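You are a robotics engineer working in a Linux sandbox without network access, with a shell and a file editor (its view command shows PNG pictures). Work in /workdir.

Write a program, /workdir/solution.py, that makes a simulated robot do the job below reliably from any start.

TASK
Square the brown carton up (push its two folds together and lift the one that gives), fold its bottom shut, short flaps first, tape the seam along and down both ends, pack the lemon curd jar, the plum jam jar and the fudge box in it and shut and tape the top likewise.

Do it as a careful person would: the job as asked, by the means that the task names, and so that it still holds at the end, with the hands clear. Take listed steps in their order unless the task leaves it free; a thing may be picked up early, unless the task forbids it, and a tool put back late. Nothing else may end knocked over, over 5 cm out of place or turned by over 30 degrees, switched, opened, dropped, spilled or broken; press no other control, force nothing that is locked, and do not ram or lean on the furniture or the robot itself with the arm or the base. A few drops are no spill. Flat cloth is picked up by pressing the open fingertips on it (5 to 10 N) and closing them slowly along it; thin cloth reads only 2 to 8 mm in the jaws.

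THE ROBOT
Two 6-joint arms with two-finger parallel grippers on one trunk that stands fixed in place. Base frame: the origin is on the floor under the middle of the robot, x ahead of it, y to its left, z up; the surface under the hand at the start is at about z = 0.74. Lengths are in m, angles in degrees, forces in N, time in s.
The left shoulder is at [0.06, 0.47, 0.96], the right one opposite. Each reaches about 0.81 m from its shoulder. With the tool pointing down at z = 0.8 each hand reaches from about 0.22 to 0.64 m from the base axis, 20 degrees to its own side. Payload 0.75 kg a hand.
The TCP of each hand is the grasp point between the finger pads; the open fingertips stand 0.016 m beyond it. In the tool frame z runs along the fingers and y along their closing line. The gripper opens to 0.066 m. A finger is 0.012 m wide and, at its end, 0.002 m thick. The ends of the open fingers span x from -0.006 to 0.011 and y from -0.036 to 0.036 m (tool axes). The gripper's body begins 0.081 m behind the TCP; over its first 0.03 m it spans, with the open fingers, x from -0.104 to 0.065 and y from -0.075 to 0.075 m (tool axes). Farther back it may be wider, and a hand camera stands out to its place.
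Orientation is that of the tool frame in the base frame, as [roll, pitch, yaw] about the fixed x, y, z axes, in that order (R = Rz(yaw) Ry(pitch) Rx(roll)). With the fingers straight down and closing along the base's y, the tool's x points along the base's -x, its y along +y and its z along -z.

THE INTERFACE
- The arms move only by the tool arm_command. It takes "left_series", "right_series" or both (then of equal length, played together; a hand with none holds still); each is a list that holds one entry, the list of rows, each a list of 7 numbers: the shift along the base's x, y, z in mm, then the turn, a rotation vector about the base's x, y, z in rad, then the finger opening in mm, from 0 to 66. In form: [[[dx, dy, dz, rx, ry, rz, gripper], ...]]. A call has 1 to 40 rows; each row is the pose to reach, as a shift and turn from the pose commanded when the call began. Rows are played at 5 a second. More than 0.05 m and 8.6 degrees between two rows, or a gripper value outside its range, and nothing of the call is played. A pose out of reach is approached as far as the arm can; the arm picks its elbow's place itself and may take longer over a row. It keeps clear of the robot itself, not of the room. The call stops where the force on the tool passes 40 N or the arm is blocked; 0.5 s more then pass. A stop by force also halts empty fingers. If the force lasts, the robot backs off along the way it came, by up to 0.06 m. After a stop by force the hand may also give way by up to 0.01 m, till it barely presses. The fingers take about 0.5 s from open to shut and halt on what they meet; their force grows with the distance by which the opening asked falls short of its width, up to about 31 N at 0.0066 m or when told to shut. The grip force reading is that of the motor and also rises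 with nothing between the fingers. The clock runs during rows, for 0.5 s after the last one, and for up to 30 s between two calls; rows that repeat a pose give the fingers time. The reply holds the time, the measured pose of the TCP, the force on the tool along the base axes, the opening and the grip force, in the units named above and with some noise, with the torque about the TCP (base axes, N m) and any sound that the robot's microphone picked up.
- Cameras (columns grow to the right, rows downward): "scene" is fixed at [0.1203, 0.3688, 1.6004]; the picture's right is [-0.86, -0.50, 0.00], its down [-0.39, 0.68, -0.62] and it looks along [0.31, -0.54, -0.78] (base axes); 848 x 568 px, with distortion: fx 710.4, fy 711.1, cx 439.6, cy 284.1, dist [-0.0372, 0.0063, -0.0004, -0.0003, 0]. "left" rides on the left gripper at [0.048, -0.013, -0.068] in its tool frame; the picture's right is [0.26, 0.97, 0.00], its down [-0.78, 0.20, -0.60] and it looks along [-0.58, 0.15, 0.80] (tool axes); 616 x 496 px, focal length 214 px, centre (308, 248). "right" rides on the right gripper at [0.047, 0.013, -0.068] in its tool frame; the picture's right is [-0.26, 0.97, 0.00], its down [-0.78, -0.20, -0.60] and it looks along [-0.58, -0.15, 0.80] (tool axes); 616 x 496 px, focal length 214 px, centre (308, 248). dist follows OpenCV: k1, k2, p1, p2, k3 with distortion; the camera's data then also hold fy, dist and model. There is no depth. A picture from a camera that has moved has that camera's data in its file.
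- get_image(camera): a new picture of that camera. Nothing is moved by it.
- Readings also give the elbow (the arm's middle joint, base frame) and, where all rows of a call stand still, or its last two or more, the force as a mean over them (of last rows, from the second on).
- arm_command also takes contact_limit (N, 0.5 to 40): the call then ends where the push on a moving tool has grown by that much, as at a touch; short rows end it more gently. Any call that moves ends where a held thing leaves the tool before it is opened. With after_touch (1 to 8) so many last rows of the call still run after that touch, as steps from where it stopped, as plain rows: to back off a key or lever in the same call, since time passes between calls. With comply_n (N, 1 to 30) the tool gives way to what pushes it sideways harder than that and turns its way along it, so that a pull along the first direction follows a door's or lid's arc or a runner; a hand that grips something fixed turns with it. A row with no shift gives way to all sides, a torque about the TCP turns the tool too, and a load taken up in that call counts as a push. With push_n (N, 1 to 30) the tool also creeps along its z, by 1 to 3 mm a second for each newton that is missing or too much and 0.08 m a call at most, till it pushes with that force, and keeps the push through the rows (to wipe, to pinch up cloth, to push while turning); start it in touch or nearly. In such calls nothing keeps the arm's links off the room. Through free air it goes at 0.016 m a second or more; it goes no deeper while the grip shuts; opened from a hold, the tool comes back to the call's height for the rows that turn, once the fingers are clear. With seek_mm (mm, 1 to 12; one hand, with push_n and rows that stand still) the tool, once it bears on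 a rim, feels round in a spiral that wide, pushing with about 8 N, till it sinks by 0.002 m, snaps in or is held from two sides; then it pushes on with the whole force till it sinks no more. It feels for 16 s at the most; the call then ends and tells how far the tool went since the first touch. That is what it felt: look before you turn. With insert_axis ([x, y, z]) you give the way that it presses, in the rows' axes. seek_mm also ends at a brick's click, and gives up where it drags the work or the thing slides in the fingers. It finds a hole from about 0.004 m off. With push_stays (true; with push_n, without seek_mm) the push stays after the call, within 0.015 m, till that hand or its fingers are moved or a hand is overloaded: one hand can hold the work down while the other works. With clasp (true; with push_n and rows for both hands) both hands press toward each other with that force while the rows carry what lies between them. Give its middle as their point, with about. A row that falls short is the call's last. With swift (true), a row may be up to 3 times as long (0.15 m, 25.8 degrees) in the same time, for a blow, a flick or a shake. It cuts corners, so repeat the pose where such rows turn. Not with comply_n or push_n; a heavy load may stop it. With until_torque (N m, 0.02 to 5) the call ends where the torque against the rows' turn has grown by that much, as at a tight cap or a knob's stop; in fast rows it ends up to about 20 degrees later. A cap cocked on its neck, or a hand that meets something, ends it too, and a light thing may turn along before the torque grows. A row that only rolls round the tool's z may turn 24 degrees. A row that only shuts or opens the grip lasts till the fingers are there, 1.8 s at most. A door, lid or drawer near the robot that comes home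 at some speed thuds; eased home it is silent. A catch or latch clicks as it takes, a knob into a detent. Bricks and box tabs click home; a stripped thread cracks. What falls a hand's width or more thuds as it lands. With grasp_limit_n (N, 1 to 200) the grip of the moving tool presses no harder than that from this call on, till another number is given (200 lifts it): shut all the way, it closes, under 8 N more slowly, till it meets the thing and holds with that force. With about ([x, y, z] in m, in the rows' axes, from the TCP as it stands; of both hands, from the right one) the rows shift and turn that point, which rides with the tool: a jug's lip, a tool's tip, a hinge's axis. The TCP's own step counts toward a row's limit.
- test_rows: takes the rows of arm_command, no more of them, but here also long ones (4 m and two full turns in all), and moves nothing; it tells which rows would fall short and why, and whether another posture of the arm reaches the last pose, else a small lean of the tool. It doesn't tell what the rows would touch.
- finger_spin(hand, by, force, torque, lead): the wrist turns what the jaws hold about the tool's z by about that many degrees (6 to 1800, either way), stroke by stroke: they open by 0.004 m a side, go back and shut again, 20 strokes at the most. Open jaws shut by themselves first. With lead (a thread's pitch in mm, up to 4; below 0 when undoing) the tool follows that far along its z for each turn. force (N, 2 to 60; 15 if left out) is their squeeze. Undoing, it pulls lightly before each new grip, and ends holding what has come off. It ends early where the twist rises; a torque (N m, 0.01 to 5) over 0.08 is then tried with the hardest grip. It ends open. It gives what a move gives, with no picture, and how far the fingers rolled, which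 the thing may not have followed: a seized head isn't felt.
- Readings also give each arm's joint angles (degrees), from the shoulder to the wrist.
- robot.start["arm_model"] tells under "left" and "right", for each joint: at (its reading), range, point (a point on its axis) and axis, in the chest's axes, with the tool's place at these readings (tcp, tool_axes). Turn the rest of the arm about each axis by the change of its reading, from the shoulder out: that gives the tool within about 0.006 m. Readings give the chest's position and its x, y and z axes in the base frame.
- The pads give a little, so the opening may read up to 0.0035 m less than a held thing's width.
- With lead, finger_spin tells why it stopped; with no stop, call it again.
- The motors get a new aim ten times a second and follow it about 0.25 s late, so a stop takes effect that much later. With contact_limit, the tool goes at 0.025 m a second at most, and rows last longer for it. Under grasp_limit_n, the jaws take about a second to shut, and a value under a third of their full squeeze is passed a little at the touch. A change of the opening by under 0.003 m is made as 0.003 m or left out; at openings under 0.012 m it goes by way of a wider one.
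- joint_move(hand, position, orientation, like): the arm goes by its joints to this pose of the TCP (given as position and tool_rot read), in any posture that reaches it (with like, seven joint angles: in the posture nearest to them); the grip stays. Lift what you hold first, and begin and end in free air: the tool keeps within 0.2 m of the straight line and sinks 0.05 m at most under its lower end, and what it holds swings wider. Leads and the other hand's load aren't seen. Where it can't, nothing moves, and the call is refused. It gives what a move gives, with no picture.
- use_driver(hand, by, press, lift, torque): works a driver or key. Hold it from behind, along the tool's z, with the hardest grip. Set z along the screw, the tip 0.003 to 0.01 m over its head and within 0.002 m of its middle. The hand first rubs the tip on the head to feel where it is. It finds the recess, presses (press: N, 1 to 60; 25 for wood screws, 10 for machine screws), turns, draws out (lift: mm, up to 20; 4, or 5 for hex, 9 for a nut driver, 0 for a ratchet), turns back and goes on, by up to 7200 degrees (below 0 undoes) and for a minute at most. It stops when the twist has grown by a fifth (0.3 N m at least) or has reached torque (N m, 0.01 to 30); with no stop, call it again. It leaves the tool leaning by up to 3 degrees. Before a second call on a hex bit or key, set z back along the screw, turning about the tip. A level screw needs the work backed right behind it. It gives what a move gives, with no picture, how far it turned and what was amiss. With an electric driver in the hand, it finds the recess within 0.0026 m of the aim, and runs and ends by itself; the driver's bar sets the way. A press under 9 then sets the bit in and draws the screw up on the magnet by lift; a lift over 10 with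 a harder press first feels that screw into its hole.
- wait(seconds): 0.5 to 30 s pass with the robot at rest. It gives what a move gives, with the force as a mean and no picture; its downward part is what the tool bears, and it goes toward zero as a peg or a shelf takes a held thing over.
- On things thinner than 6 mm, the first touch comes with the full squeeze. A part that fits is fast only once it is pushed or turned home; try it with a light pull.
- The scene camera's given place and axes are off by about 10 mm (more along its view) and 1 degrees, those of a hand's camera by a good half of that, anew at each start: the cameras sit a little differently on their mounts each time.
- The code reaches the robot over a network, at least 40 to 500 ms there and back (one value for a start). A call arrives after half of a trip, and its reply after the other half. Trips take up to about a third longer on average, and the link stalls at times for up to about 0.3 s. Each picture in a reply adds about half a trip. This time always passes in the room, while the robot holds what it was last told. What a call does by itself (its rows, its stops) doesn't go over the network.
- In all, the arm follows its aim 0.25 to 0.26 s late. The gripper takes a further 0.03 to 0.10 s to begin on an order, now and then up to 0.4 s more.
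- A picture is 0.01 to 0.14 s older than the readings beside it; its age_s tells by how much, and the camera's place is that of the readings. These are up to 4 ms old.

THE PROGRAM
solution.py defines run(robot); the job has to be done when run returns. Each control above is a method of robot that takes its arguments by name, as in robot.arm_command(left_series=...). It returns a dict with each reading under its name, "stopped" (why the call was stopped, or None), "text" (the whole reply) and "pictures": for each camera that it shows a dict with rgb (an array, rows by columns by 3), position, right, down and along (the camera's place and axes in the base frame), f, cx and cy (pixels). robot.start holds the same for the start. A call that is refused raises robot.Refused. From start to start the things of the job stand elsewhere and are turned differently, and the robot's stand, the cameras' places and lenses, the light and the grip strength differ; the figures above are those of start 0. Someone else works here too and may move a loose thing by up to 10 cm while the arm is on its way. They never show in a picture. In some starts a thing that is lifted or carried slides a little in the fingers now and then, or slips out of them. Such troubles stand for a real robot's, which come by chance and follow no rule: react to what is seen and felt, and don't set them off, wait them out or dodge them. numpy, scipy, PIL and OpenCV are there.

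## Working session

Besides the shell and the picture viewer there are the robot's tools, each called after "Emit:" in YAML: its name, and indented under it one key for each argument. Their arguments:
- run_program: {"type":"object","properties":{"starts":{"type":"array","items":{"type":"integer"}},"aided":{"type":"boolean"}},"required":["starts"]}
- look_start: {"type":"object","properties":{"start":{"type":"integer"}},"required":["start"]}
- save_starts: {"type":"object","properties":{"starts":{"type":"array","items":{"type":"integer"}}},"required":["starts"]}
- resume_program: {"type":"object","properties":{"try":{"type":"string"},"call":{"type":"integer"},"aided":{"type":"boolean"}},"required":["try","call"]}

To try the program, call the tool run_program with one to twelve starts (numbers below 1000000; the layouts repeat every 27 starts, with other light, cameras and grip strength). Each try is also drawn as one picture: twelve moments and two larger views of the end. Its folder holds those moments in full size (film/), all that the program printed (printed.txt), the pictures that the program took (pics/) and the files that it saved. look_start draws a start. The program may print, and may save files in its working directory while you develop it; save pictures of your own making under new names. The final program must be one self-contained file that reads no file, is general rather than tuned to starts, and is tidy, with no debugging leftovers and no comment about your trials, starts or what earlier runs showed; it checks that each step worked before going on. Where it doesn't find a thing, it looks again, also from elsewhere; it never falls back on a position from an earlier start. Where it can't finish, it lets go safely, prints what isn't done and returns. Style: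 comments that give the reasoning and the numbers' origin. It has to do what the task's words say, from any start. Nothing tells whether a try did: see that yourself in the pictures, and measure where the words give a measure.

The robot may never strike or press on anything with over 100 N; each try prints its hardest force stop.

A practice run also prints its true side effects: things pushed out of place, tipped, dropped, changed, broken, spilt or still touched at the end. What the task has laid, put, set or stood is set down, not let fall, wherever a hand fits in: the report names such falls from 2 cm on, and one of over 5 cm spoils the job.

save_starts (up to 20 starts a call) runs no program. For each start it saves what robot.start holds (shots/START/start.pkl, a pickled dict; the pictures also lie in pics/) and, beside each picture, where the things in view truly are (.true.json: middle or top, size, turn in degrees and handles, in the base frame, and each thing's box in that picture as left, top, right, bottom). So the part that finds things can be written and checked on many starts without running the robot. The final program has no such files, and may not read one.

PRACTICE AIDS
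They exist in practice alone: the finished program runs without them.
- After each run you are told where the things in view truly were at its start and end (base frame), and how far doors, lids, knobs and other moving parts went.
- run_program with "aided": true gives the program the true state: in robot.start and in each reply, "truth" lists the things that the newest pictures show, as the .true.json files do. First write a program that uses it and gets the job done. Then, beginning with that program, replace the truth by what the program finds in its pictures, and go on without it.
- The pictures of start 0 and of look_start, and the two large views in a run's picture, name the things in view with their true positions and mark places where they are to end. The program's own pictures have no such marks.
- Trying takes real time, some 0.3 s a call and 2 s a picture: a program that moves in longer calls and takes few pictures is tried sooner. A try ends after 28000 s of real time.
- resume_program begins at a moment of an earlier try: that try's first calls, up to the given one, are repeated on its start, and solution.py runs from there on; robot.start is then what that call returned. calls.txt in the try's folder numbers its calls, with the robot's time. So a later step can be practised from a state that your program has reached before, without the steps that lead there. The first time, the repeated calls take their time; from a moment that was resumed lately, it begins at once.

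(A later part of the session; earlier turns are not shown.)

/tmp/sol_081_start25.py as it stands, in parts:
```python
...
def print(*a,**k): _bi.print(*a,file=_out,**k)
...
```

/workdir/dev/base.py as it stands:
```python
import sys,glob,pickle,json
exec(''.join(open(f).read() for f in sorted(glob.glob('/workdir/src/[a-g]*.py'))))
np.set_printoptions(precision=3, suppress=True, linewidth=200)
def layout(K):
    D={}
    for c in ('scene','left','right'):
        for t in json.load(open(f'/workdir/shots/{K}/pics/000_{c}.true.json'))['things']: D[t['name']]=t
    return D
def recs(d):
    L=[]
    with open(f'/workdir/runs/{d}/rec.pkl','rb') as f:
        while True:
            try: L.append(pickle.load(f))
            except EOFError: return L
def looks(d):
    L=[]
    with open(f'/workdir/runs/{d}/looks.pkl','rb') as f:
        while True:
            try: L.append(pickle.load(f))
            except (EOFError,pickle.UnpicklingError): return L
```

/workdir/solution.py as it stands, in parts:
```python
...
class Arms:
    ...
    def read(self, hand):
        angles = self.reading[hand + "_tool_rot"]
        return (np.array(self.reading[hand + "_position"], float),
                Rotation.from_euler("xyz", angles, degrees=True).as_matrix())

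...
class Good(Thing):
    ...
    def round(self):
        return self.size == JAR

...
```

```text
truly, at the start (base frame, m): lemon curd jar middle [0.385, -0.052, 0.772], turned -82.0 degrees; brown carton inside top [0.468, -0.268, 0.818], turned -95.0 degrees; plum jam jar middle [0.503, 0.044, 0.772], turned -117.0 degrees; fudge box middle [0.31, 0.05, 0.757], turned 42.0 degrees; brown carton left bottom flap middle [0.43, -0.234, 0.748], turned to 0.0 degrees (shut 90.0, open 0.0); brown carton front bottom flap middle [0.424, -0.264, 0.742], turned to 0.0 degrees (shut 90.0, open 0.0); brown carton back bottom flap middle [0.41, -0.413, 0.751], turned to 0.0 degrees (shut 90.0, open 0.0); brown carton left wall middle [0.512, -0.242, 0.748], turned to 2.0 degrees (shut 90.0, open 0.0); brown carton right bottom flap middle [0.411, -0.444, 0.744], turned to -0.0 degrees (shut 90.0, open 0.0); brown carton back wall middle [0.496, -0.421, 0.751], turned to 178.0 degrees (shut 90.0, open 0.0); brown carton right wall middle [0.493, -0.451, 0.744], turned to 2.0 degrees (shut 90.0, open 0.0); brown carton left top flap middle [0.594, -0.25, 0.748], turned to 0.0 degrees (shut 90.0, open 0.0); brown carton front top flap middle [0.596, -0.28, 0.742], turned to 0.0 degrees (shut 90.0, open 0.0); brown carton back top flap middle [0.582, -0.429, 0.751], turned to 0.0 degrees (shut 90.0, open 0.0); brown carton right top flap middle [0.575, -0.459, 0.744], turned to -0.0 degrees (shut 90.0, open 0.0); red tape gun middle [0.468, -0.609, 0.769], turned -2.0 degrees
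truly, at the end (base frame, m): brown carton middle [0.327, -0.16, 0.79], turned 154.0 degrees; brown carton front top flap middle [0.344, -0.126, 0.838], turned to 90.3 degrees (shut 90.0, open 0.0); red tape gun middle [0.467, -0.606, 0.769], turned -2.0 degrees; brown carton left top flap middle [0.419, -0.121, 0.831], turned to 95.2 degrees (shut 90.0, open 0.0); brown carton left wall middle [0.454, -0.136, 0.79], turned to 87.4 degrees (shut 90.0, open 0.0); brown carton right top flap middle [0.297, -0.058, 0.834], turned to 90.0 degrees (shut 90.0, open 0.0); brown carton front bottom flap middle [0.344, -0.126, 0.742], turned to 90.0 degrees (shut 90.0, open 0.0); brown carton back top flap middle [0.372, -0.053, 0.838], turned to 90.3 degrees (shut 90.0, open 0.0)
truly, parts that move: brown carton left bottom flap turns from 90 (shut) to 0 (open) degrees: 0 at the start, 0 to 169.2 on the way, 89.8 at the end; brown carton front bottom flap turns from 90 (shut) to 0 (open) degrees: 0 at the start, -3.3 to 90.5 on the way, 90 at the end; brown carton back bottom flap turns from 90 (shut) to 0 (open) degrees: 0 at the start, -1.5 to 90.4 on the way, 90 at the end; brown carton left wall turns from 90 (shut) to 0 (open) degrees: 2 at the start, 2 to 135 on the way, 87.4 at the end; brown carton right bottom flap turns from 90 (shut) to 0 (open) degrees: -0 at the start, -0 to 168.9 on the way, 89.7 at the end; brown carton back wall turns from 90 (shut) to 0 (open) degrees: 178 at the start, 45 to 178 on the way, 92.6 at the end; brown carton right wall turns from 90 (shut) to 0 (open) degrees: 2 at the start, 2 to 135 on the way, 87.4 at the end; brown carton left top flap turns from 90 (shut) to 0 (open) degrees: 0 at the start, 0 to 168 on the way, 95.2 at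 the end
The bottom is taped.
The top is taped.

start 58: the program ran to its end; ended at 874 s after 453 calls; force stops 0; side effects: none; picture: runs/094_start58/film.png
truly, at the start (base frame, m): brown carton middle [0.341, -0.131, 0.742], turned -44.0 degrees; lemon curd jar middle [0.315, 0.182, 0.772], turned -136.0 degrees; brown carton inside top [0.312, -0.161, 0.818], turned -44.0 degrees; plum jam jar middle [0.387, 0.087, 0.772], turned 77.0 degrees; fudge box middle [0.463, 0.229, 0.757], turned 36.0 degrees; brown carton left top flap middle [0.377, -0.051, 0.748], turned to 0.0 degrees (shut 90.0, open 0.0); brown carton front top flap middle [0.401, -0.069, 0.742], turned to 0.0 degrees (shut 90.0, open 0.0); brown carton left wall middle [0.319, -0.11, 0.748], turned to 2.0 degrees (shut 90.0, open 0.0); brown carton left bottom flap middle [0.262, -0.169, 0.748], turned to 0.0 degrees (shut 90.0, open 0.0); brown carton front bottom flap middle [0.281, -0.193, 0.742], turned to 0.0 degrees (shut 90.0, open 0.0); brown carton back bottom flap middle [0.389, -0.297, 0.751], turned to 0.0 degrees (shut 90.0, open 0.0); brown carton back wall middle [0.449, -0.235, 0.751], turned to 178.0 degrees (shut 90.0, open 0.0); brown carton right bottom flap middle [0.414, -0.315, 0.744], turned to -0.0 degrees (shut 90.0, open 0.0); brown carton back top flap middle [0.509, -0.173, 0.751], turned to 0.0 degrees (shut 90.0, open 0.0)
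truly, at the end (base frame, m): brown carton middle [0.335, -0.153, 0.79], turned 154.0 degrees; red tape gun middle [0.418, -0.472, 0.769], turned 19.0 degrees; brown carton front top flap middle [0.351, -0.119, 0.838], turned to 90.3 degrees (shut 90.0, open 0.0); brown carton left top flap middle [0.428, -0.114, 0.83], turned to 96.1 degrees (shut 90.0, open 0.0); brown carton left wall middle [0.462, -0.13, 0.79], turned to 88.3 degrees (shut 90.0, open 0.0); brown carton right top flap middle [0.305, -0.053, 0.834], turned to 90.0 degrees (shut 90.0, open 0.0); brown carton front bottom flap middle [0.351, -0.119, 0.742], turned to 90.0 degrees (shut 90.0, open 0.0); brown carton back top flap middle [0.381, -0.048, 0.838], turned to 90.3 degrees (shut 90.0, open 0.0)
truly, parts that move: brown carton left top flap turns from 90 (shut) to 0 (open) degrees: 0 at the start, 0 to 169.1 on the way, 96.1 at the end; brown carton front top flap turns from 90 (shut) to 0 (open) degrees: 0 at the start, -71.5 to 90.4 on the way, 90.3 at the end; brown carton left wall turns from 90 (shut) to 0 (open) degrees: 2 at the start, 2 to 135 on the way, 88.3 at the end; brown carton left bottom flap turns from 90 (shut) to 0 (open) degrees: 0 at the start, 0 to 168.1 on the way, 89.8 at the end; brown carton front bottom flap turns from 90 (shut) to 0 (open) degrees: 0 at the start, -2 to 90.8 on the way, 90 at the end; brown carton back bottom flap turns from 90 (shut) to 0 (open) degrees: 0 at the start, 0 to 90.8 on the way, 90 at the end; brown carton back wall turns from 90 (shut) to 0 (open) degrees: 178 at the start, 45 to 178 on the way, 91.7 at the end; brown carton right bottom flap turns from 90 (shut) to 0 (open) degrees: -0 at the start, -0 to 167.4 on the way, 89.7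 at the end
Trouble: the second jar is not where it was
The bottom is taped.
The top is taped.

start 59: the program ran to its end; ended at 816 s after 439 calls; force stops 0; side effects: none; picture: runs/094_start59/film.png
truly, at the start (base frame, m): brown carton middle [0.428, -0.176, 0.742], turned -57.0 degrees; lemon curd jar middle [0.35, 0.118, 0.772], turned 63.0 degrees; brown carton inside top [0.392, -0.199, 0.818], turned -57.0 degrees; plum jam jar middle [0.597, 0.083, 0.772], turned 133.0 degrees; fudge box middle [0.328, 0.008, 0.757], turned 115.0 degrees; brown carton left bottom flap middle [0.342, -0.195, 0.748], turned to 0.0 degrees (shut 90.0, open 0.0); brown carton front bottom flap middle [0.355, -0.223, 0.742], turned to 0.0 degrees (shut 90.0, open 0.0); brown carton left wall middle [0.411, -0.151, 0.748], turned to 2.0 degrees (shut 90.0, open 0.0); brown carton back bottom flap middle [0.436, -0.349, 0.751], turned to 0.0 degrees (shut 90.0, open 0.0); brown carton back wall middle [0.509, -0.302, 0.751], turned to 178.0 degrees (shut 90.0, open 0.0); brown carton left top flap middle [0.481, -0.106, 0.748], turned to 0.0 degrees (shut 90.0, open 0.0); brown carton front top flap middle [0.5, -0.129, 0.742], turned to 0.0 degrees (shut 90.0, open 0.0); brown carton back top flap middle [0.582, -0.255, 0.751], turned to 0.0 degrees (shut 90.0, open 0.0); red tape gun middle [0.46, -0.529, 0.769], turned 28.0 degrees
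truly, at the end (base frame, m): brown carton middle [0.344, -0.164, 0.79], turned 156.0 degrees; red tape gun middle [0.46, -0.527, 0.769], turned 28.0 degrees; brown carton front top flap middle [0.359, -0.129, 0.838], turned to 90.2 degrees (shut 90.0, open 0.0); brown carton left top flap middle [0.434, -0.122, 0.83], turned to 96.3 degrees (shut 90.0, open 0.0); brown carton right top flap middle [0.31, -0.063, 0.834], turned to 90.0 degrees (shut 90.0, open 0.0); brown carton left wall middle [0.47, -0.136, 0.79], turned to 87.4 degrees (shut 90.0, open 0.0); brown carton back top flap middle [0.385, -0.056, 0.838], turned to 90.3 degrees (shut 90.0, open 0.0)
truly, parts that move: brown carton left bottom flap turns from 90 (shut) to 0 (open) degrees: 0 at the start, 0 to 165.9 on the way, 89.8 at the end; brown carton front bottom flap turns from 90 (shut) to 0 (open) degrees: 0 at the start, -1.7 to 90.5 on the way, 90 at the end; brown carton left wall turns from 90 (shut) to 0 (open) degrees: 2 at the start, 2 to 135 on the way, 87.4 at the end; brown carton back bottom flap turns from 90 (shut) to 0 (open) degrees: 0 at the start, -1.5 to 90.5 on the way, 90 at the end; brown carton back wall turns from 90 (shut) to 0 (open) degrees: 178 at the start, 45 to 178 on the way, 92.6 at the end; brown carton left top flap turns from 90 (shut) to 0 (open) degrees: 0 at the start, 0 to 168.3 on the way, 96.3 at the end; brown carton front top flap turns from 90 (shut) to 0 (open) degrees: 0 at the start, -66.8 to 90.4 on the way, 90.2 at the end; brown carton back top flap turns from 90 (shut) to 0 (open) degrees: 0 at the start, -61.7 to 90.4 on the way, 90.3 at the end
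The bottom is taped.
The top is taped.

start 60: the program ran to its end; ended at 694 s after 445 calls; force stops 0; side effects: none; picture: runs/094_start60/film.png
truly, at the start (base frame, m): brown carton middle [0.387, -0.139, 0.742], turned -61.0 degrees; lemon curd jar middle [0.57, 0.045, 0.772], turned 60.0 degrees; brown carton inside top [0.35, -0.16, 0.818], turned -61.0 degrees; plum jam jar middle [0.371, 0.114, 0.772], turned -91.0 degrees; fudge box middle [0.28, 0.083, 0.757], turned 89.0 degrees; brown carton back wall middle [0.461, -0.27, 0.751], turned to 178.0 degrees (shut 90.0, open 0.0); brown carton back bottom flap middle [0.385, -0.312, 0.751], turned to 0.0 degrees (shut 90.0, open 0.0); brown carton back top flap middle [0.536, -0.227, 0.751], turned to 0.0 degrees (shut 90.0, open 0.0); brown carton front bottom flap middle [0.312, -0.181, 0.742], turned to 0.0 degrees (shut 90.0, open 0.0); brown carton left wall middle [0.372, -0.113, 0.748], turned to 2.0 degrees (shut 90.0, open 0.0); brown carton left bottom flap middle [0.3, -0.153, 0.748], turned to 0.0 degrees (shut 90.0, open 0.0); brown carton front top flap middle [0.462, -0.097, 0.742], turned to 0.0 degrees (shut 90.0, open 0.0); brown carton left top flap middle [0.444, -0.072, 0.748], turned to 0.0 degrees (shut 90.0, open 0.0); red tape gun middle [0.521, -0.475, 0.769], turned 23.0 degrees
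truly, at the end (base frame, m): brown carton middle [0.351, -0.158, 0.79], turned 156.0 degrees; brown carton front top flap middle [0.366, -0.123, 0.838], turned to 90.3 degrees (shut 90.0, open 0.0); red tape gun middle [0.522, -0.475, 0.769], turned 23.0 degrees; brown carton right top flap middle [0.316, -0.057, 0.834], turned to 90.0 degrees (shut 90.0, open 0.0); brown carton back top flap middle [0.391, -0.05, 0.838], turned to 90.3 degrees (shut 90.0, open 0.0); brown carton right wall middle [0.281, -0.043, 0.79], turned to 87.4 degrees (shut 90.0, open 0.0)
truly, parts that move: brown carton back wall turns from 90 (shut) to 0 (open) degrees: 178 at the start, 45 to 178 on the way, 92.6 at the end; brown carton back bottom flap turns from 90 (shut) to 0 (open) degrees: 0 at the start, 0 to 90.5 on the way, 90 at the end; brown carton back top flap turns from 90 (shut) to 0 (open) degrees: 0 at the start, -54.2 to 90.4 on the way, 90.3 at the end; brown carton front bottom flap turns from 90 (shut) to 0 (open) degrees: 0 at the start, -1.6 to 90.5 on the way, 90 at the end; brown carton left wall turns from 90 (shut) to 0 (open) degrees: 2 at the start, 2 to 135 on the way, 87.4 at the end; brown carton left bottom flap turns from 90 (shut) to 0 (open) degrees: 0 at the start, 0 to 167.5 on the way, 89.8 at the end; brown carton front top flap turns from 90 (shut) to 0 (open) degrees: 0 at the start, -67.2 to 90.4 on the way, 90.3 at the end; brown carton left top flap turns from 90 (shut) to 0 (open) degrees: 0 at the start, 0 to 167.7 on the way, 94.9 at the end
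The bottom is taped.
The top is taped.

start 61: the program ran to its end; ended at 758 s after 462 calls; force stops 0; side effects: none; picture: runs/094_start61/film.png
truly, at the start (base frame, m): brown carton middle [0.416, -0.055, 0.742], turned -90.0 degrees; lemon curd jar middle [0.281, 0.205, 0.772], turned 79.0 degrees; brown carton inside top [0.374, -0.055, 0.818], turned -90.0 degrees; plum jam jar middle [0.365, 0.097, 0.772], turned 18.0 degrees; fudge box middle [0.46, 0.26, 0.757], turned -24.0 degrees; brown carton back bottom flap middle [0.33, -0.205, 0.751], turned to 0.0 degrees (shut 90.0, open 0.0); brown carton front bottom flap middle [0.33, -0.055, 0.742], turned to 0.0 degrees (shut 90.0, open 0.0); brown carton left bottom flap middle [0.334, -0.025, 0.748], turned to 0.0 degrees (shut 90.0, open 0.0); brown carton back wall middle [0.416, -0.205, 0.751], turned to 178.0 degrees (shut 90.0, open 0.0); brown carton left wall middle [0.416, -0.025, 0.748], turned to 2.0 degrees (shut 90.0, open 0.0); brown carton right bottom flap middle [0.334, -0.235, 0.744], turned to -0.0 degrees (shut 90.0, open 0.0); brown carton right wall middle [0.416, -0.235, 0.744], turned to 2.0 degrees (shut 90.0, open 0.0); brown carton back top flap middle [0.502, -0.205, 0.751], turned to 0.0 degrees (shut 90.0, open 0.0); brown carton left top flap middle [0.498, -0.025, 0.748], turned to 0.0 degrees (shut 90.0, open 0.0); brown carton front top flap middle [0.502, -0.055, 0.742], turned to 0.0 degrees (shut 90.0, open 0.0); brown carton right top flap middle [0.498, -0.235, 0.744], turned to -0.0 degrees (shut 90.0, open 0.0)
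truly, at the end (base frame, m): brown carton middle [0.349, -0.158, 0.79], turned 160.0 degrees; red tape gun middle [0.441, -0.455, 0.769], turned 10.0 degrees; brown carton front top flap middle [0.362, -0.122, 0.838], turned to 90.3 degrees (shut 90.0, open 0.0); brown carton left top flap middle [0.437, -0.11, 0.833], turned to 91.8 degrees (shut 90.0, open 0.0); brown carton right top flap middle [0.309, -0.06, 0.834], turned to 90.0 degrees (shut 90.0, open 0.0); brown carton left wall middle [0.473, -0.121, 0.79], turned to 87.9 degrees (shut 90.0, open 0.0); brown carton front bottom flap middle [0.362, -0.122, 0.742], turned to 90.1 degrees (shut 90.0, open 0.0); brown carton back top flap middle [0.383, -0.048, 0.838], turned to 90.3 degrees (shut 90.0, open 0.0); brown carton right wall middle [0.272, -0.048, 0.79], turned to 87.9 degrees (shut 90.0, open 0.0)
truly, parts that move: brown carton back bottom flap turns from 90 (shut) to 0 (open) degrees: 0 at the start, 0 to 90.5 on the way, 90.1 at the end; brown carton front bottom flap turns from 90 (shut) to 0 (open) degrees: 0 at the start, -2.3 to 90.5 on the way, 90.1 at the end; brown carton left bottom flap turns from 90 (shut) to 0 (open) degrees: 0 at the start, 0 to 169.4 on the way, 89.8 at the end; brown carton back wall turns from 90 (shut) to 0 (open) degrees: 178 at the start, 45 to 178 on the way, 92.1 at the end; brown carton left wall turns from 90 (shut) to 0 (open) degrees: 2 at the start, 2 to 135 on the way, 87.9 at the end; brown carton right bottom flap turns from 90 (shut) to 0 (open) degrees: -0 at the start, -0 to 166.8 on the way, 89.7 at the end; brown carton right wall turns from 90 (shut) to 0 (open) degrees: 2 at the start, 2 to 135 on the way, 87.9 at the end; brown carton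 back top flap turns from 90 (shut) to 0 (open) degrees: 0 at the start, -54.3 to 90.4 on the way, 90.3 at the end
The bottom is taped.
The top is taped.

start 62: the program ran to its end; ended at 666 s after 414 calls; force stops 0; side effects: none; picture: runs/094_start62/film.png
truly, at the start (base frame, m): lemon curd jar middle [0.433, 0.019, 0.772], turned -168.0 degrees; brown carton inside top [0.359, -0.158, 0.818], turned -90.0 degrees; plum jam jar middle [0.432, 0.107, 0.772], turned 180.0 degrees; fudge box middle [0.601, 0.034, 0.757], turned -148.0 degrees; brown carton back wall middle [0.401, -0.308, 0.751], turned to 178.0 degrees (shut 90.0, open 0.0); brown carton back bottom flap middle [0.314, -0.307, 0.751], turned to 0.0 degrees (shut 90.0, open 0.0); brown carton right wall middle [0.4, -0.338, 0.744], turned to 2.0 degrees (shut 90.0, open 0.0); brown carton back top flap middle [0.487, -0.308, 0.751], turned to 0.0 degrees (shut 90.0, open 0.0); brown carton left wall middle [0.401, -0.128, 0.748], turned to 2.0 degrees (shut 90.0, open 0.0); brown carton right bottom flap middle [0.318, -0.338, 0.744], turned to -0.0 degrees (shut 90.0, open 0.0); brown carton front bottom flap middle [0.314, -0.158, 0.742], turned to 0.0 degrees (shut 90.0, open 0.0); brown carton left bottom flap middle [0.318, -0.127, 0.748], turned to 0.0 degrees (shut 90.0, open 0.0); brown carton right top flap middle [0.483, -0.338, 0.744], turned to -0.0 degrees (shut 90.0, open 0.0); brown carton front top flap middle [0.487, -0.158, 0.742], turned to 0.0 degrees (shut 90.0, open 0.0); brown carton left top flap middle [0.483, -0.128, 0.748], turned to 0.0 degrees (shut 90.0, open 0.0); red tape gun middle [0.5, -0.562, 0.769], turned 28.0 degrees
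truly, at the end (base frame, m): brown carton middle [0.344, -0.156, 0.79], turned 155.0 degrees; brown carton front top flap middle [0.36, -0.121, 0.838], turned to 90.3 degrees (shut 90.0, open 0.0); red tape gun middle [0.505, -0.561, 0.769], turned 28.0 degrees; brown carton left top flap middle [0.436, -0.116, 0.832], turned to 93.5 degrees (shut 90.0, open 0.0); brown carton left wall middle [0.471, -0.13, 0.79], turned to 87.4 degrees (shut 90.0, open 0.0); brown carton right top flap middle [0.312, -0.054, 0.834], turned to 90.0 degrees (shut 90.0, open 0.0); brown carton back top flap middle [0.387, -0.049, 0.838], turned to 90.3 degrees (shut 90.0, open 0.0)
truly, parts that move: brown carton back wall turns from 90 (shut) to 0 (open) degrees: 178 at the start, 45 to 178 on the way, 92.6 at the end; brown carton back bottom flap turns from 90 (shut) to 0 (open) degrees: 0 at the start, 0 to 90.4 on the way, 90 at the end; brown carton right wall turns from 90 (shut) to 0 (open) degrees: 2 at the start, 2 to 135 on the way, 87.4 at the end; brown carton back top flap turns from 90 (shut) to 0 (open) degrees: 0 at the start, -55.1 to 90.4 on the way, 90.3 at the end; brown carton left wall turns from 90 (shut) to 0 (open) degrees: 2 at the start, 2 to 135 on the way, 87.4 at the end; brown carton right bottom flap turns from 90 (shut) to 0 (open) degrees: -0 at the start, -0 to 167.5 on the way, 89.7 at the end; brown carton front bottom flap turns from 90 (shut) to 0 (open) degrees: 0 at the start, -2.3 to 90.5 on the way, 90 at the end; brown carton left bottom flap turns from 90 (shut) to 0 (open) degrees: 0 at the start, 0 to 168.5 on the way, 89.8 at the end
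The bottom is taped.
The top is taped.

start 63: the program ran to its end; ended at 1005 s after 511 calls; force stops 0; side effects: none; picture: runs/094_start63/film.png
truly, at the start (base frame, m): brown carton middle [0.395, -0.143, 0.742], turned -77.0 degrees; lemon curd jar middle [0.343, 0.057, 0.772], turned -19.0 degrees; brown carton inside top [0.354, -0.152, 0.818], turned -77.0 degrees; plum jam jar middle [0.458, 0.06, 0.772], turned -75.0 degrees; fudge box middle [0.501, 0.159, 0.757], turned -50.0 degrees; brown carton front bottom flap middle [0.311, -0.162, 0.742], turned to 0.0 degrees (shut 90.0, open 0.0); brown carton left wall middle [0.388, -0.114, 0.748], turned to 2.0 degrees (shut 90.0, open 0.0); brown carton left bottom flap middle [0.308, -0.132, 0.748], turned to 0.0 degrees (shut 90.0, open 0.0); brown carton back wall middle [0.428, -0.289, 0.751], turned to 178.0 degrees (shut 90.0, open 0.0); brown carton back bottom flap middle [0.343, -0.308, 0.751], turned to 0.0 degrees (shut 90.0, open 0.0); brown carton right wall middle [0.434, -0.319, 0.744], turned to 2.0 degrees (shut 90.0, open 0.0); brown carton right bottom flap middle [0.354, -0.337, 0.744], turned to -0.0 degrees (shut 90.0, open 0.0); brown carton left top flap middle [0.469, -0.096, 0.748], turned to 0.0 degrees (shut 90.0, open 0.0); brown carton front top flap middle [0.479, -0.124, 0.742], turned to 0.0 degrees (shut 90.0, open 0.0); brown carton back top flap middle [0.512, -0.27, 0.751], turned to 0.0 degrees (shut 90.0, open 0.0); brown carton right top flap middle [0.515, -0.301, 0.744], turned to -0.0 degrees (shut 90.0, open 0.0)
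truly, at the end (base frame, m): brown carton middle [0.344, -0.154, 0.79], turned 155.0 degrees; brown carton front top flap middle [0.36, -0.119, 0.838], turned to 90.3 degrees (shut 90.0, open 0.0); red tape gun middle [0.446, -0.647, 0.786], turned 61.0 degrees; brown carton left top flap middle [0.435, -0.113, 0.83], turned to 95.6 degrees (shut 90.0, open 0.0); brown carton right top flap middle [0.311, -0.053, 0.834], turned to 90.0 degrees (shut 90.0, open 0.0); brown carton left wall middle [0.47, -0.127, 0.79], turned to 87.4 degrees (shut 90.0, open 0.0); brown carton back top flap middle [0.386, -0.046, 0.838], turned to 90.3 degrees (shut 90.0, open 0.0)
truly, parts that move: brown carton front bottom flap turns from 90 (shut) to 0 (open) degrees: 0 at the start, -2.1 to 90.5 on the way, 90.1 at the end; brown carton left wall turns from 90 (shut) to 0 (open) degrees: 2 at the start, 2 to 135 on the way, 87.4 at the end; brown carton left bottom flap turns from 90 (shut) to 0 (open) degrees: 0 at the start, 0 to 167.8 on the way, 89.8 at the end; brown carton back wall turns from 90 (shut) to 0 (open) degrees: 178 at the start, 45 to 178 on the way, 92.6 at the end; brown carton back bottom flap turns from 90 (shut) to 0 (open) degrees: 0 at the start, 0 to 90.6 on the way, 90.1 at the end; brown carton right wall turns from 90 (shut) to 0 (open) degrees: 2 at the start, 2 to 135 on the way, 87.4 at the end; brown carton right bottom flap turns from 90 (shut) to 0 (open) degrees: -0 at the start, -0 to 167 on the way, 89.7 at the end; brown carton left top flap turns from 90 (shut) to 0 (open) degrees: 0 at the start, 0 to 169.2 on the way, 95.6 at the end
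Trouble: stopped in row 1 (right hand): the held thing left the tool; the commanded pose is now the measured one
Trouble: the gun is not to be seen
Trouble: the gun is not to be seen
Trouble: the gun is not to be seen
Trouble: the gun is not to be seen
Trouble: the gun is not to be seen
Trouble: the gun is not to be seen
Trouble: the gun is not to be seen
Trouble: the gun is not to be seen
Trouble: the gun is not to be seen
Not done: tape its top
The bottom is taped.

start 64: the program ran to its end; ended at 840 s after 519 calls; force stops 0; side effects: none; picture: runs/094_start64/film.png
truly, at the start (base frame, m): brown carton middle [0.302, -0.083, 0.742], turned -58.0 degrees; lemon curd jar middle [0.454, 0.232, 0.772], turned -110.0 degrees; brown carton inside top [0.267, -0.106, 0.818], turned -58.0 degrees; plum jam jar middle [0.328, 0.16, 0.772], turned 36.0 degrees; fudge box middle [0.504, 0.11, 0.757], turned 46.0 degrees; brown carton back wall middle [0.382, -0.21, 0.751], turned to 178.0 degrees (shut 90.0, open 0.0); brown carton back top flap middle [0.455, -0.164, 0.751], turned to 0.0 degrees (shut 90.0, open 0.0); brown carton back bottom flap middle [0.309, -0.256, 0.751], turned to 0.0 degrees (shut 90.0, open 0.0); brown carton front top flap middle [0.375, -0.037, 0.742], turned to 0.0 degrees (shut 90.0, open 0.0); brown carton left wall middle [0.286, -0.058, 0.748], turned to 2.0 degrees (shut 90.0, open 0.0); brown carton left top flap middle [0.356, -0.014, 0.748], turned to 0.0 degrees (shut 90.0, open 0.0); brown carton front bottom flap middle [0.229, -0.13, 0.742], turned to 0.0 degrees (shut 90.0, open 0.0); brown carton left bottom flap middle [0.216, -0.102, 0.748], turned to 0.0 degrees (shut 90.0, open 0.0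); red tape gun middle [0.413, -0.504, 0.769], turned 3.0 degrees; carton leaflet middle [0.801, -0.123, 0.873], turned -73.0 degrees
truly, at the end (base frame, m): brown carton middle [0.326, -0.156, 0.79], turned 156.0 degrees; red tape gun middle [0.413, -0.503, 0.769], turned 2.0 degrees; brown carton front top flap middle [0.342, -0.121, 0.838], turned to 90.3 degrees (shut 90.0, open 0.0); brown carton left top flap middle [0.417, -0.115, 0.831], turned to 94.7 degrees (shut 90.0, open 0.0); brown carton left wall middle [0.452, -0.129, 0.79], turned to 87.4 degrees (shut 90.0, open 0.0); brown carton right top flap middle [0.293, -0.055, 0.834], turned to 90.0 degrees (shut 90.0, open 0.0); brown carton back top flap middle [0.368, -0.048, 0.838], turned to 90.3 degrees (shut 90.0, open 0.0)
truly, parts that move: brown carton back wall turns from 90 (shut) to 0 (open) degrees: 178 at the start, 45 to 178 on the way, 92.6 at the end; brown carton back top flap turns from 90 (shut) to 0 (open) degrees: 0 at the start, -58.4 to 90.4 on the way, 90.3 at the end; brown carton back bottom flap turns from 90 (shut) to 0 (open) degrees: 0 at the start, 0 to 90.5 on the way, 90 at the end; brown carton front top flap turns from 90 (shut) to 0 (open) degrees: 0 at the start, -64.4 to 90.4 on the way, 90.3 at the end; brown carton left wall turns from 90 (shut) to 0 (open) degrees: 2 at the start, 2 to 135 on the way, 87.4 at the end; brown carton left top flap turns from 90 (shut) to 0 (open) degrees: 0 at the start, 0 to 167.5 on the way, 94.7 at the end; brown carton front bottom flap turns from 90 (shut) to 0 (open) degrees: 0 at the start, -1.5 to 90.5 on the way, 90 at the end; brown carton left bottom flap turns from 90 (shut) to 0 (open) degrees: 0 at the start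, 0 to 167.6 on the way, 89.8 at the end
Trouble: the first jar is not to be seen
Once more, since the gun's roller is not to be seen
The bottom is taped.
The top is taped.

start 65: the program ran to its end; ended at 840 s after 464 calls; force stops 0; side effects: none; picture: runs/094_start65/film.png
truly, at the start (base frame, m): lemon curd jar middle [0.336, 0.156, 0.772], turned 67.0 degrees; brown carton inside top [0.452, -0.058, 0.818], turned -88.0 degrees; plum jam jar middle [0.69, 0.217, 0.772], turned 40.0 degrees; fudge box middle [0.558, 0.223, 0.757], turned 90.0 degrees; brown carton left bottom flap middle [0.411, -0.029, 0.748], turned to 0.0 degrees (shut 90.0, open 0.0); brown carton front bottom flap middle [0.408, -0.06, 0.742], turned to 0.0 degrees (shut 90.0, open 0.0); brown carton back bottom flap middle [0.413, -0.21, 0.751], turned to 0.0 degrees (shut 90.0, open 0.0); brown carton left wall middle [0.493, -0.027, 0.748], turned to 2.0 degrees (shut 90.0, open 0.0); brown carton back wall middle [0.499, -0.207, 0.751], turned to 178.0 degrees (shut 90.0, open 0.0); brown carton left top flap middle [0.576, -0.024, 0.748], turned to 0.0 degrees (shut 90.0, open 0.0); brown carton front top flap middle [0.581, -0.054, 0.742], turned to 0.0 degrees (shut 90.0, open 0.0)
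truly, at the end (base frame, m): brown carton middle [0.346, -0.157, 0.79], turned 153.0 degrees; brown carton front top flap middle [0.364, -0.123, 0.838], turned to 90.3 degrees (shut 90.0, open 0.0); brown carton left top flap middle [0.439, -0.12, 0.83], turned to 96.1 degrees (shut 90.0, open 0.0); red tape gun middle [0.568, -0.493, 0.769], turned -18.0 degrees; brown carton left wall middle [0.474, -0.136, 0.79], turned to 87.4 degrees (shut 90.0, open 0.0); brown carton right top flap middle [0.318, -0.055, 0.834], turned to 90.0 degrees (shut 90.0, open 0.0); brown carton back top flap middle [0.393, -0.052, 0.838], turned to 90.3 degrees (shut 90.0, open 0.0)
truly, parts that move: brown carton left bottom flap turns from 90 (shut) to 0 (open) degrees: 0 at the start, 0 to 167.9 on the way, 89.9 at the end; brown carton front bottom flap turns from 90 (shut) to 0 (open) degrees: 0 at the start, -2.6 to 90.6 on the way, 90.1 at the end; brown carton back bottom flap turns from 90 (shut) to 0 (open) degrees: 0 at the start, -0.1 to 90.6 on the way, 90.1 at the end; brown carton left wall turns from 90 (shut) to 0 (open) degrees: 2 at the start, 2 to 135 on the way, 87.4 at the end; brown carton back wall turns from 90 (shut) to 0 (open) degrees: 178 at the start, 45 to 178 on the way, 92.6 at the end; brown carton left top flap turns from 90 (shut) to 0 (open) degrees: 0 at the start, 0 to 168.7 on the way, 96.1 at the end; brown carton front top flap turns from 90 (shut) to 0 (open) degrees: 0 at the start, -60.9 to 90.5 on the way, 90.3 at the end; brown carton back top flap turns from 90 (shut) to 0 (open) degrees: 0 at the start, -63.8 to 90.3 on the way, 90.3 at the end
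The bottom is taped.
The top is taped.
```

```bash
cd /workdir; ls runs/094_start56 runs/094_start56/film; grep -v "arm_command$\|get_image$" runs/094_start56/calls.txt | head -20; echo; grep -v "arm_command$\|get_image$" runs/094_start63/calls.txt | head; echo; grep -v "arm_command$\|get_image$" runs/094_start54/calls.txt | head; ls runs/094_start63/pics | tail -70 | tr '\n' ' '
```

```text
runs/094_start56:
calls.txt
film
film.png
pics
printed.txt
solution.py

runs/094_start56/film:
00_0s.png
01_46s.png
02_72s.png
03_108s.png
04_160s.png
05_201s.png
06_288s.png
07_364s.png
08_502s.png
09_691s.png
10_769s.png
11_868s.png
82 114.8 s joint_move
83 115.6 s joint_move
168 251.8 s joint_move
169 252.6 s joint_move
351 539.9 s joint_move
352 540.7 s joint_move
402 611.8 s joint_move
407 623.7 s joint_move
480 742.0 s joint_move
481 742.8 s joint_move

141 255.9 s joint_move
142 257.1 s joint_move
349 654.1 s joint_move
354 668.1 s joint_move
428 810.7 s joint_move
429 811.9 s joint_move

194 313.5 s joint_move
269 436.4 s joint_move
395 627.4 s joint_move
400 639.7 s joint_move
512_right.json 512_right.png 515_left.json 515_left.png 516_right.json 516_right.png 518_left.json 518_left.png 519_right.json 519_right.png 521_left.json 521_left.png 522_right.json 522_right.png 524_left.json 524_left.png 525_right.json 525_right.png 527_left.json 527_left.png 528_right.json 528_right.png 530_left.json 530_left.png 531_right.json 531_right.png 533_left.json 533_left.png 534_right.json 534_right.png 536_left.json 536_left.png 537_right.json 537_right.png 540_left.json 540_left.png 541_right.json 541_right.png 543_left.json 543_left.png 544_right.json 544_right.png 546_left.json 546_left.png 547_right.json 547_right.png 549_left.json 549_left.png 550_right.json 550_right.png 552_left.json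 552_left.png 553_right.json 553_right.png 555_left.json 555_left.png 556_right.json 556_right.png 558_left.json 558_left.png 559_right.json 559_right.png 561_left.json 561_left.png 562_right.json 562_right.png 564_left.json 564_left.png 565_right.json 565_right.png 
```

View /workdir/runs/094_start63/film.png

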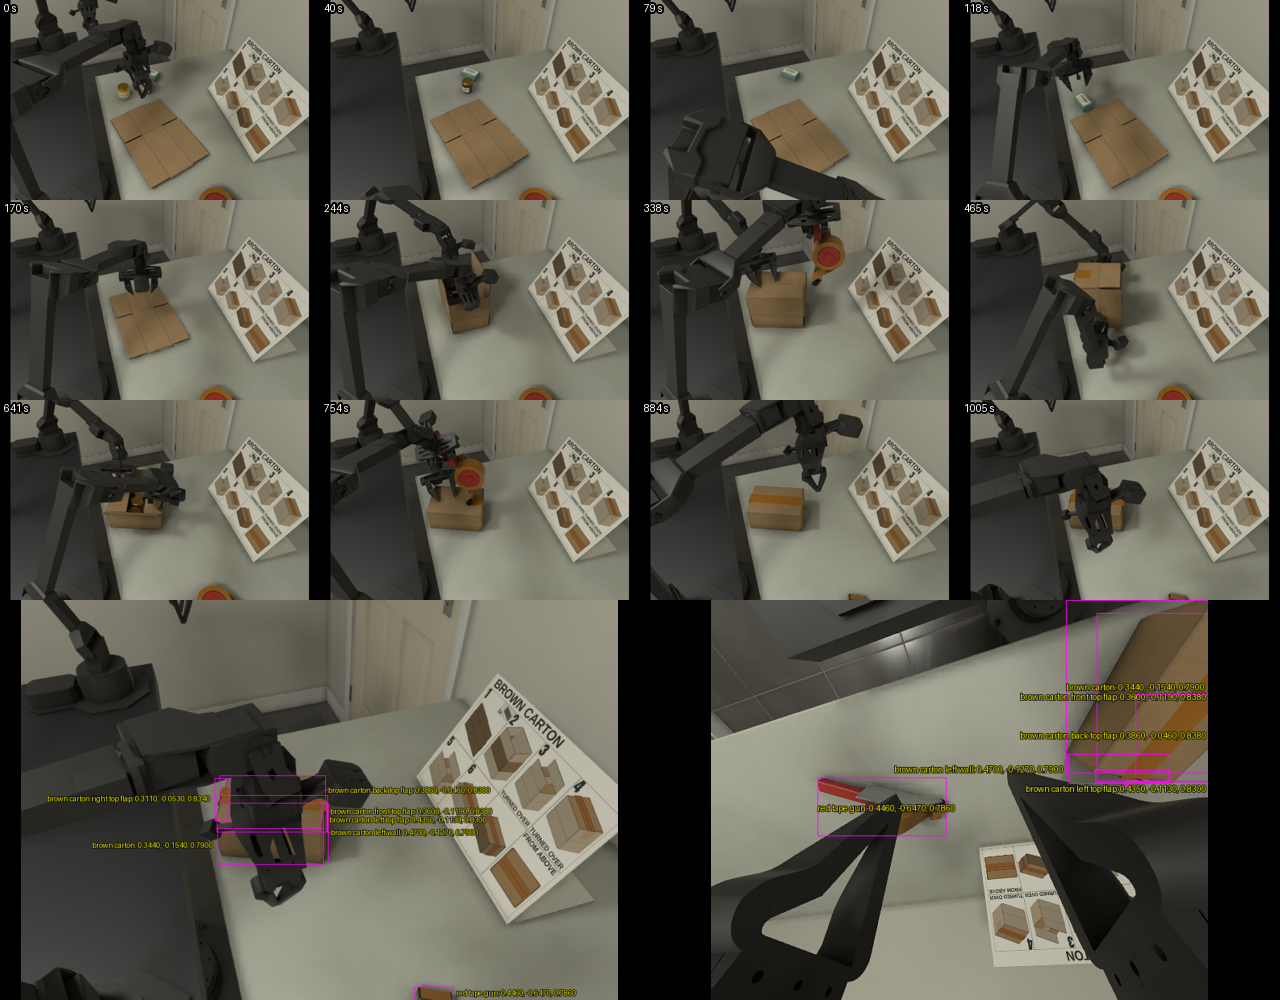

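```bash
cd /workdir; sed -n 1765,1776p runs/093_start20/solution.py; cat > dev/gs.py <<'EOF'
exec(open('/workdir/dev/base.py').read())
import sys
run=sys.argv[1]; R=recs(run)
for i in range(int(sys.argv[2]),int(sys.argv[3])):
    n,kw,r=R[i]
    L={t['name']:t for t in r.get('truth',[])}; g=L.get('red tape gun')
    if n=='get_image': continue
    print(i,n[:3],len(kw.get('right_series',[[]])[0]),round(r['time'],1),np.round(r['right_position'],3),np.round(r['right_tool_rot']),'w',r['right_gripper_width'],'g',r['right_finger_force'],'F',np.round(r['right_wrist_force']),g and (g['centre'],g['yaw'],g['tilt']),[l[:90] for l in r['text'].splitlines() if 'heard' in l or 'stopped' in l])
EOF
python3 dev/gs.py 093_start20 416 428; python3 dev/gs.py 088_start13 396 406
```

```text
        """Lays the gun down where it was: the roller first, then the handle."""
        arms, eyes = self.arms, self.eyes
        pose = self.gun_pose(self.home, *self.gun_way(self.home))
        arms.error["right"] = 0 * Z, np.eye(3)
        arms.swing(right=swung("right", arms.aim("right"), yaw_of(pose[0] - shoulder("right"))))
        arms.swing(right=self.over_gun(pose, 0.28))
        arms.swing(right=raised(pose, 0.04))
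        arms.set_down("right", 0.04)
        arms.release("right", 50)
        eyes.gun = self.home
        arms.shift(0.1, right=0.046 * Z)
        arms.swing(right=self.over_gun(pose, 0.15))
416 arm 4 795.5 [0.14  0.033 0.965] [-129.   26.  -85.] w 0.0224 g 32.6 F [ 2. -9. -3.] ([0.187, 0.002, 0.936], -25.0, 89) []
417 arm 8 798.1 [0.14  0.038 1.073] [-129.   25.  -86.] w 0.0224 g 33.0 F [ 0.  2. -8.] ([0.185, 0.008, 1.043], -27.0, 88) ['heard: snap']
418 arm 11 801.2 [ 0.188 -0.205  1.153] [-141.   32.  -92.] w 0.0224 g 33.0 F [-1.  4.  0.] ([0.224, -0.23, 1.112], -25.0, 90) []
419 arm 0 803.3 [ 0.188 -0.205  1.151] [-142.   32.  -92.] w 0.0224 g 33.1 F [1. 5. 0.] ([0.223, -0.23, 1.111], -26.0, 89) []
420 arm 20 808.4 [ 0.267 -0.673  1.151] [-142.   32.  160.] w 0.0224 g 33.1 F [-1.  1. -5.] ([0.238, -0.697, 1.11], -134.0, 89) []
421 arm 24 814.1 [ 0.386 -0.586  1.049] [179. -38.  26.] w 0.022 g 33.0 F [ 0.  0. -1.] ([0.428, -0.549, 1.043], 22.0, 13) []
422 arm 6 816.2 [ 0.389 -0.586  0.81 ] [179. -39.  26.] w 0.0228 g 0.0 F [ 0. -2.  3.] ([0.425, -0.574, 0.769], 28.0, 0) []
423 arm 4 817.6 [ 0.388 -0.585  0.806] [179. -39.  25.] w 0.0 g 22.9 F [-1.  1.  1.] ([0.424, -0.577, 0.769], 29.0, 0) ['stopped in row 1 (right hand): the held thing left the tool; the commanded pose is now the']
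424 arm 3 819.5 [ 0.388 -0.586  0.807] [179. -40.  26.] w 0.066 g 0.0 F [0. 1. 1.] ([0.424, -0.577, 0.769], 29.0, 0) []
425 arm 3 821.0 [ 0.367 -0.598  0.836] [179. -40.  25.] w 0.066 g 0.1 F [ 4. -3. -4.] ([0.424, -0.577, 0.769], 29.0, 0) []
426 arm 9 823.8 [ 0.365 -0.598  1.025] [-180.  -39.   25.] w 0.066 g 0.1 F [ 1. -1. -4.] ([0.424, -0.577, 0.769], 29.0, 0) []
427 joi 0 824.9 [ 0.365 -0.598  1.026] [180. -39.  25.] w 0.066 g 0.1 F [ 1.  1. -4.] ([0.424, -0.577, 0.769], 29.0, 0) []
396 arm 3 717.9 [ 0.426 -0.577  0.8  ] [180. -35.  16.] w 0.0218 g 14.1 F [ 6. -4. -9.] ([0.479, -0.541, 0.798], 17.0, 11) []
397 arm 4 719.5 [ 0.431 -0.576  0.899] [179. -36.  16.] w 0.0218 g 13.2 F [  1.   0. -10.] ([0.478, -0.539, 0.889], 17.0, 16) []
398 arm 3 720.8 [ 0.43  -0.576  0.899] [179. -36.  16.] w 0.0218 g 29.7 F [  2.  -0. -10.] ([0.478, -0.539, 0.889], 17.0, 17) []
399 arm 4 722.4 [ 0.442 -0.576  1.04 ] [180. -38.  16.] w 0.0218 g 29.6 F [ 1. -0. -9.] ([0.486, -0.54, 1.029], 17.0, 16) []
402 arm 28 729.8 [ 0.484 -0.492  1.092] [-164.   38. -145.] w 0.0218 g 29.7 F [ 0. -1. -7.] ([0.494, -0.514, 1.042], -63.0, 90) []
403 arm 8 732.7 [ 0.404 -0.217  1.101] [-162.   39. -103.] w 0.0 g 23.1 F [-2.  0. -1.] ([0.602, -0.238, 0.792], -174.0, 90) ['heard: thud', 'stopped in row 8 (right hand): the held thing left the tool; the commanded pose is now the']
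404 arm 3 734.2 [ 0.404 -0.217  1.101] [-162.   38. -103.] w 0.0564 g 0.2 F [-0.  1. -2.] ([0.602, -0.238, 0.792], -174.0, 90) []
405 arm 10 736.9 [ 0.289 -0.35   1.109] [-180.    3. -163.] w 0.066 g 0.1 F [ 0.  1. -4.] ([0.602, -0.238, 0.792], -174.0, 90) []
```

```bash
cd /workdir; sed -n 415,430p runs/094_start63/calls.txt | tr '\n' ';'; echo; sed -n 466,482p runs/094_start56/calls.txt | tr '\n' ';'; echo; grep -a "TROUBLE.*left the tool" runs/*/out.txt | sed -e 's/; the commanded.*//' -e 's/runs.//' -e 's/.out.txt//' | grep -a "gun\|strip\|tape" | cut -c1-150
```

```text
415 780.4 s arm_command;416 782.5 s arm_command;417 783.9 s arm_command;418 785.6 s arm_command;419 788.1 s arm_command;420 791.0 s arm_command;421 793.1 s arm_command;422 797.6 s arm_command;423 803.3 s arm_command;424 804.8 s arm_command;425 806.7 s arm_command;426 808.1 s arm_command;427 809.6 s arm_command;428 810.7 s joint_move;429 811.9 s joint_move;430 819.3 s arm_command;
466 713.5 s arm_command;467 714.5 s arm_command;468 716.2 s arm_command;469 717.4 s arm_command;470 718.8 s arm_command;471 721.0 s arm_command;472 723.8 s arm_command;473 725.5 s arm_command;474 730.1 s arm_command;475 735.3 s arm_command;476 737.3 s arm_command;477 738.9 s arm_command;478 740.0 s arm_command;479 741.2 s arm_command;480 742.0 s joint_move;481 742.8 s joint_move;482 749.2 s arm_command;
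088_start13:[403] TROUBLE in ['bring_gun', 'lay_strip', 'tape'] 1800 stopped in row 8 (right hand): the held thing left the tool
089_start23:[907] TROUBLE in ['fetch_gun', 'lay_strip', 'tape'] 1740 stopped in row 5 (right hand): the held thing left the tool
093_start20:[423] TROUBLE in ['return_gun', 'lay_strip', 'tape'] 1772 stopped in row 1 (right hand): the held thing left the tool
```

```bash
cd /workdir; cat src/e_shapes.py; cat dev/st88.py; cat dev/base.py
```

```text
# ---------------------------------------------------------------- the things' shapes
# Each is a function of x, y, yaw and further values, as Fit and search take them.

CORNERS = np.array(list(itertools.product((-0.5, 0.5), repeat=3)))
RING = np.array([heading(yaw) for yaw in range(0, 360, 15)])


def block(middle, *edges):
    return middle + CORNERS @ np.array(edges)


def drum(x, y, radius, bottom, top):
    """An upright cylinder."""
    return np.vstack([(x, y, z) + radius * RING for z in (bottom, top)])


def placed(parts, centre, axes):
    return [centre + part @ axes.T for part in parts]


def finger_shape(_):
    """The last 0.028 m of the open fingers, in tool axes."""
    return [("dark", [np.array([(x, side * y, 0.016) for x in (-0.0024, 0.0075) for y in (0.033, 0.0347)]
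                               + [(x, side * y, -0.012) for x in (-0.0122, 0.0128) for y in (0.0357, 0.048)])
                      for side in (-1, 1)], [])]


def jar_shape(values, foot=TABLE):
    """The lid. The glass below it has no clear outline."""
    x, y, _ = values
    return [("gold", [drum(x, y, JAR[0] / 2, foot + 0.052, foot + JAR[2])], [drum(x, y, 0.028, foot, foot + 0.05)])]


def lying_jar_shape(values, foot=TABLE):
    """The lid and the contents together. Their colour fades 1 mm inside the glass."""
    x, y, yaw = values
    jar = drum(0, 0, JAR[0] / 2 - 0.001, 0.001 - JAR[2] / 2, JAR[2] / 2 - 0.001)
    return [("jar", placed([jar], np.array([x, y, foot + JAR[0] / 2]), about(Z, yaw) @ about(Y, 90)), [])]


def fudge_shape(values, foot=TABLE):
    x, y, yaw = values
    return [("teal", [block((x, y, foot + FUDGE[2] / 2), *(about(Z, yaw) * FUDGE).T)], [])]


SHAPES = {FUDGE: fudge_shape, JAR: jar_shape, LYING_JAR: lying_jar_shape}


def gun_layers(centre, axes):
    """The roll and the handle, whose edges are rounded by 3 mm; and the red hub on the roll."""
    handle = np.array([(x, GUN_GRIP[1] + a * y, b * z) for x in (-0.1535, -0.03)
                       for y, z in ((0.01, 0.013), (0.007, 0.016)) for a in (-1, 1) for b in (-1, 1)])
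    run = np.vstack([drum(*ROLLER[:2], 0.015, -0.028, 0.028), drum(*ROLL, 0.046, -TAPE / 2, TAPE / 2)])
    roll, hub = drum(*ROLL, 0.0527, -TAPE / 2, TAPE / 2), drum(*ROLL, 0.0364, TAPE / 2 - 0.001, TAPE / 2)
    handle, run, roll, hub = placed([handle, run, roll, hub], centre, axes)
    return [("gun", [roll, handle], [run]), ("red", [hub], [])]


def roller_layers(centre, axes):
    """The tape where it comes from the roll and goes round the roller, which it meets at 212
    degrees from the gun's x. It is cut into flat pieces; what lies beyond is left unsaid."""
    path = [ROLLER + ROLLER_RADIUS * heading(yaw) for yaw in range(212, 333, 30)]
    path = [path[0] + run * heading(122) for run in (0.11, 0.025)] + path
    hiding, *pieces = placed([block((a + b) / 2, b - a, TAPE * Z, 0.0001 * np.cross(unit(b - a), Z))
                              for a, b in zip(path, path[1:])], centre, axes)
    return [("tape", pieces, [hiding])]


def gun_shape(values):
    x, y, yaw = values
    return gun_layers(np.array([x, y, GUN_HEIGHT]), about(Z, yaw))


def carton_parts(angle, upper, lower):
    """Four walls and eight flaps, about the walls' middle. `angle` is that between a long and a
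    short wall. The flaps' angles, inward, are given for the right, far, left and near side."""
    parts, slant = [], heading(angle)
    for side, (along, length, reach, half) in enumerate(
            [(X, LENGTH, -WIDTH * slant, WALL / 2), (slant, WIDTH, LENGTH * X, WALL / 2 - CARD),
             (-X, LENGTH, WIDTH * slant, WALL / 2), (-slant, WIDTH, -LENGTH * X, WALL / 2 - CARD)]):
        out = np.array([along[1], -along[0], 0])
        middle = (reach + CARD * out) / 2
        parts.append(block(middle, length * along, CARD * out, 2 * half * Z))
        for up, fold in ((Z, upper[side]), (-Z, lower[side])):
            way, face = up * cosd(fold) - out * sind(fold), out * cosd(fold) + up * sind(fold)
            parts.append(block(middle + half * up + FLAP / 2 * way, (length - SLOTS[side % 2]) * along,
                               CARD * face, FLAP * way))
    return parts


OPEN, CREASED, SHUT, SPREAD = (0, 0, 0, 0), (0, 94, 0, 94), (90, 94, 90, 94), (-55, 0, -55, 0)
AJAR = 50, 94, 50, 94    # where long flaps that are let go spring back to
# For each state of the carton: how it is turned from standing, its walls' angle, and its upper
# and lower flaps' angles.
STATES = {"flat": (about(X, 90), 2, OPEN, OPEN), "lying": (about(X, 90), 88, OPEN, OPEN),
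          "bottom up": (np.eye(3), 90, OPEN, OPEN), "creased": (np.eye(3), 90, CREASED, OPEN),
          "bottom ajar": (np.eye(3), 90, AJAR, OPEN),
          "bottom shut": (np.eye(3), 90, SHUT, OPEN), "on end": (about(Y, -90), 90, SHUT, OPEN),
          "upright": (np.eye(3), 90, OPEN, SHUT), "spread": (np.eye(3), 90, SPREAD, SHUT),
          "half shut": (np.eye(3), 90, (-55, 94, -55, 85), SHUT),
          "top ajar": (np.eye(3), 90, AJAR, SHUT), "top shut": (np.eye(3), 90, SHUT, SHUT)}


def carton_shape(state):
    """Its further values are the walls' angle and the upper flaps' angles."""
    def shape(values):
        x, y, yaw, angle, *upper = values
        turn = about(Z, yaw) @ STATES[state][0] @ about(Z, 90 - angle if state == "on end" else 0)
        parts = placed(carton_parts(angle, upper, STATES[state][3]), 0, turn)
        return [("card", placed(parts, np.array([x, y, TABLE - min(part[:, 2].min() for part in parts)]), np.eye(3)), [])]
    return shape
exec(open('/workdir/dev/base.py').read())
S=pickle.load(open('/tmp/st88.pkl','rb'))
class Rb: start=S['start']
A=Arms(Rb); E=Eyes(A); E.mounts,E.whites,A.offsets,E.joint_doubt=S['mounts'],S['whites'],S['offsets'],S['doubt']
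SH=dict(S['shots'])
def V(*k): return E.develop([SH[i] for i in k])
import sys,glob,pickle,json
exec(''.join(open(f).read() for f in sorted(glob.glob('/workdir/src/[a-g]*.py'))))
np.set_printoptions(precision=3, suppress=True, linewidth=200)
def layout(K):
    D={}
    for c in ('scene','left','right'):
        for t in json.load(open(f'/workdir/shots/{K}/pics/000_{c}.true.json'))['things']: D[t['name']]=t
    return D
def recs(d):
    L=[]
    with open(f'/workdir/runs/{d}/rec.pkl','rb') as f:
        while True:
            try: L.append(pickle.load(f))
            except EOFError: return L
def looks(d):
    L=[]
    with open(f'/workdir/runs/{d}/looks.pkl','rb') as f:
        while True:
            try: L.append(pickle.load(f))
            except (EOFError,pickle.UnpicklingError): return L
```

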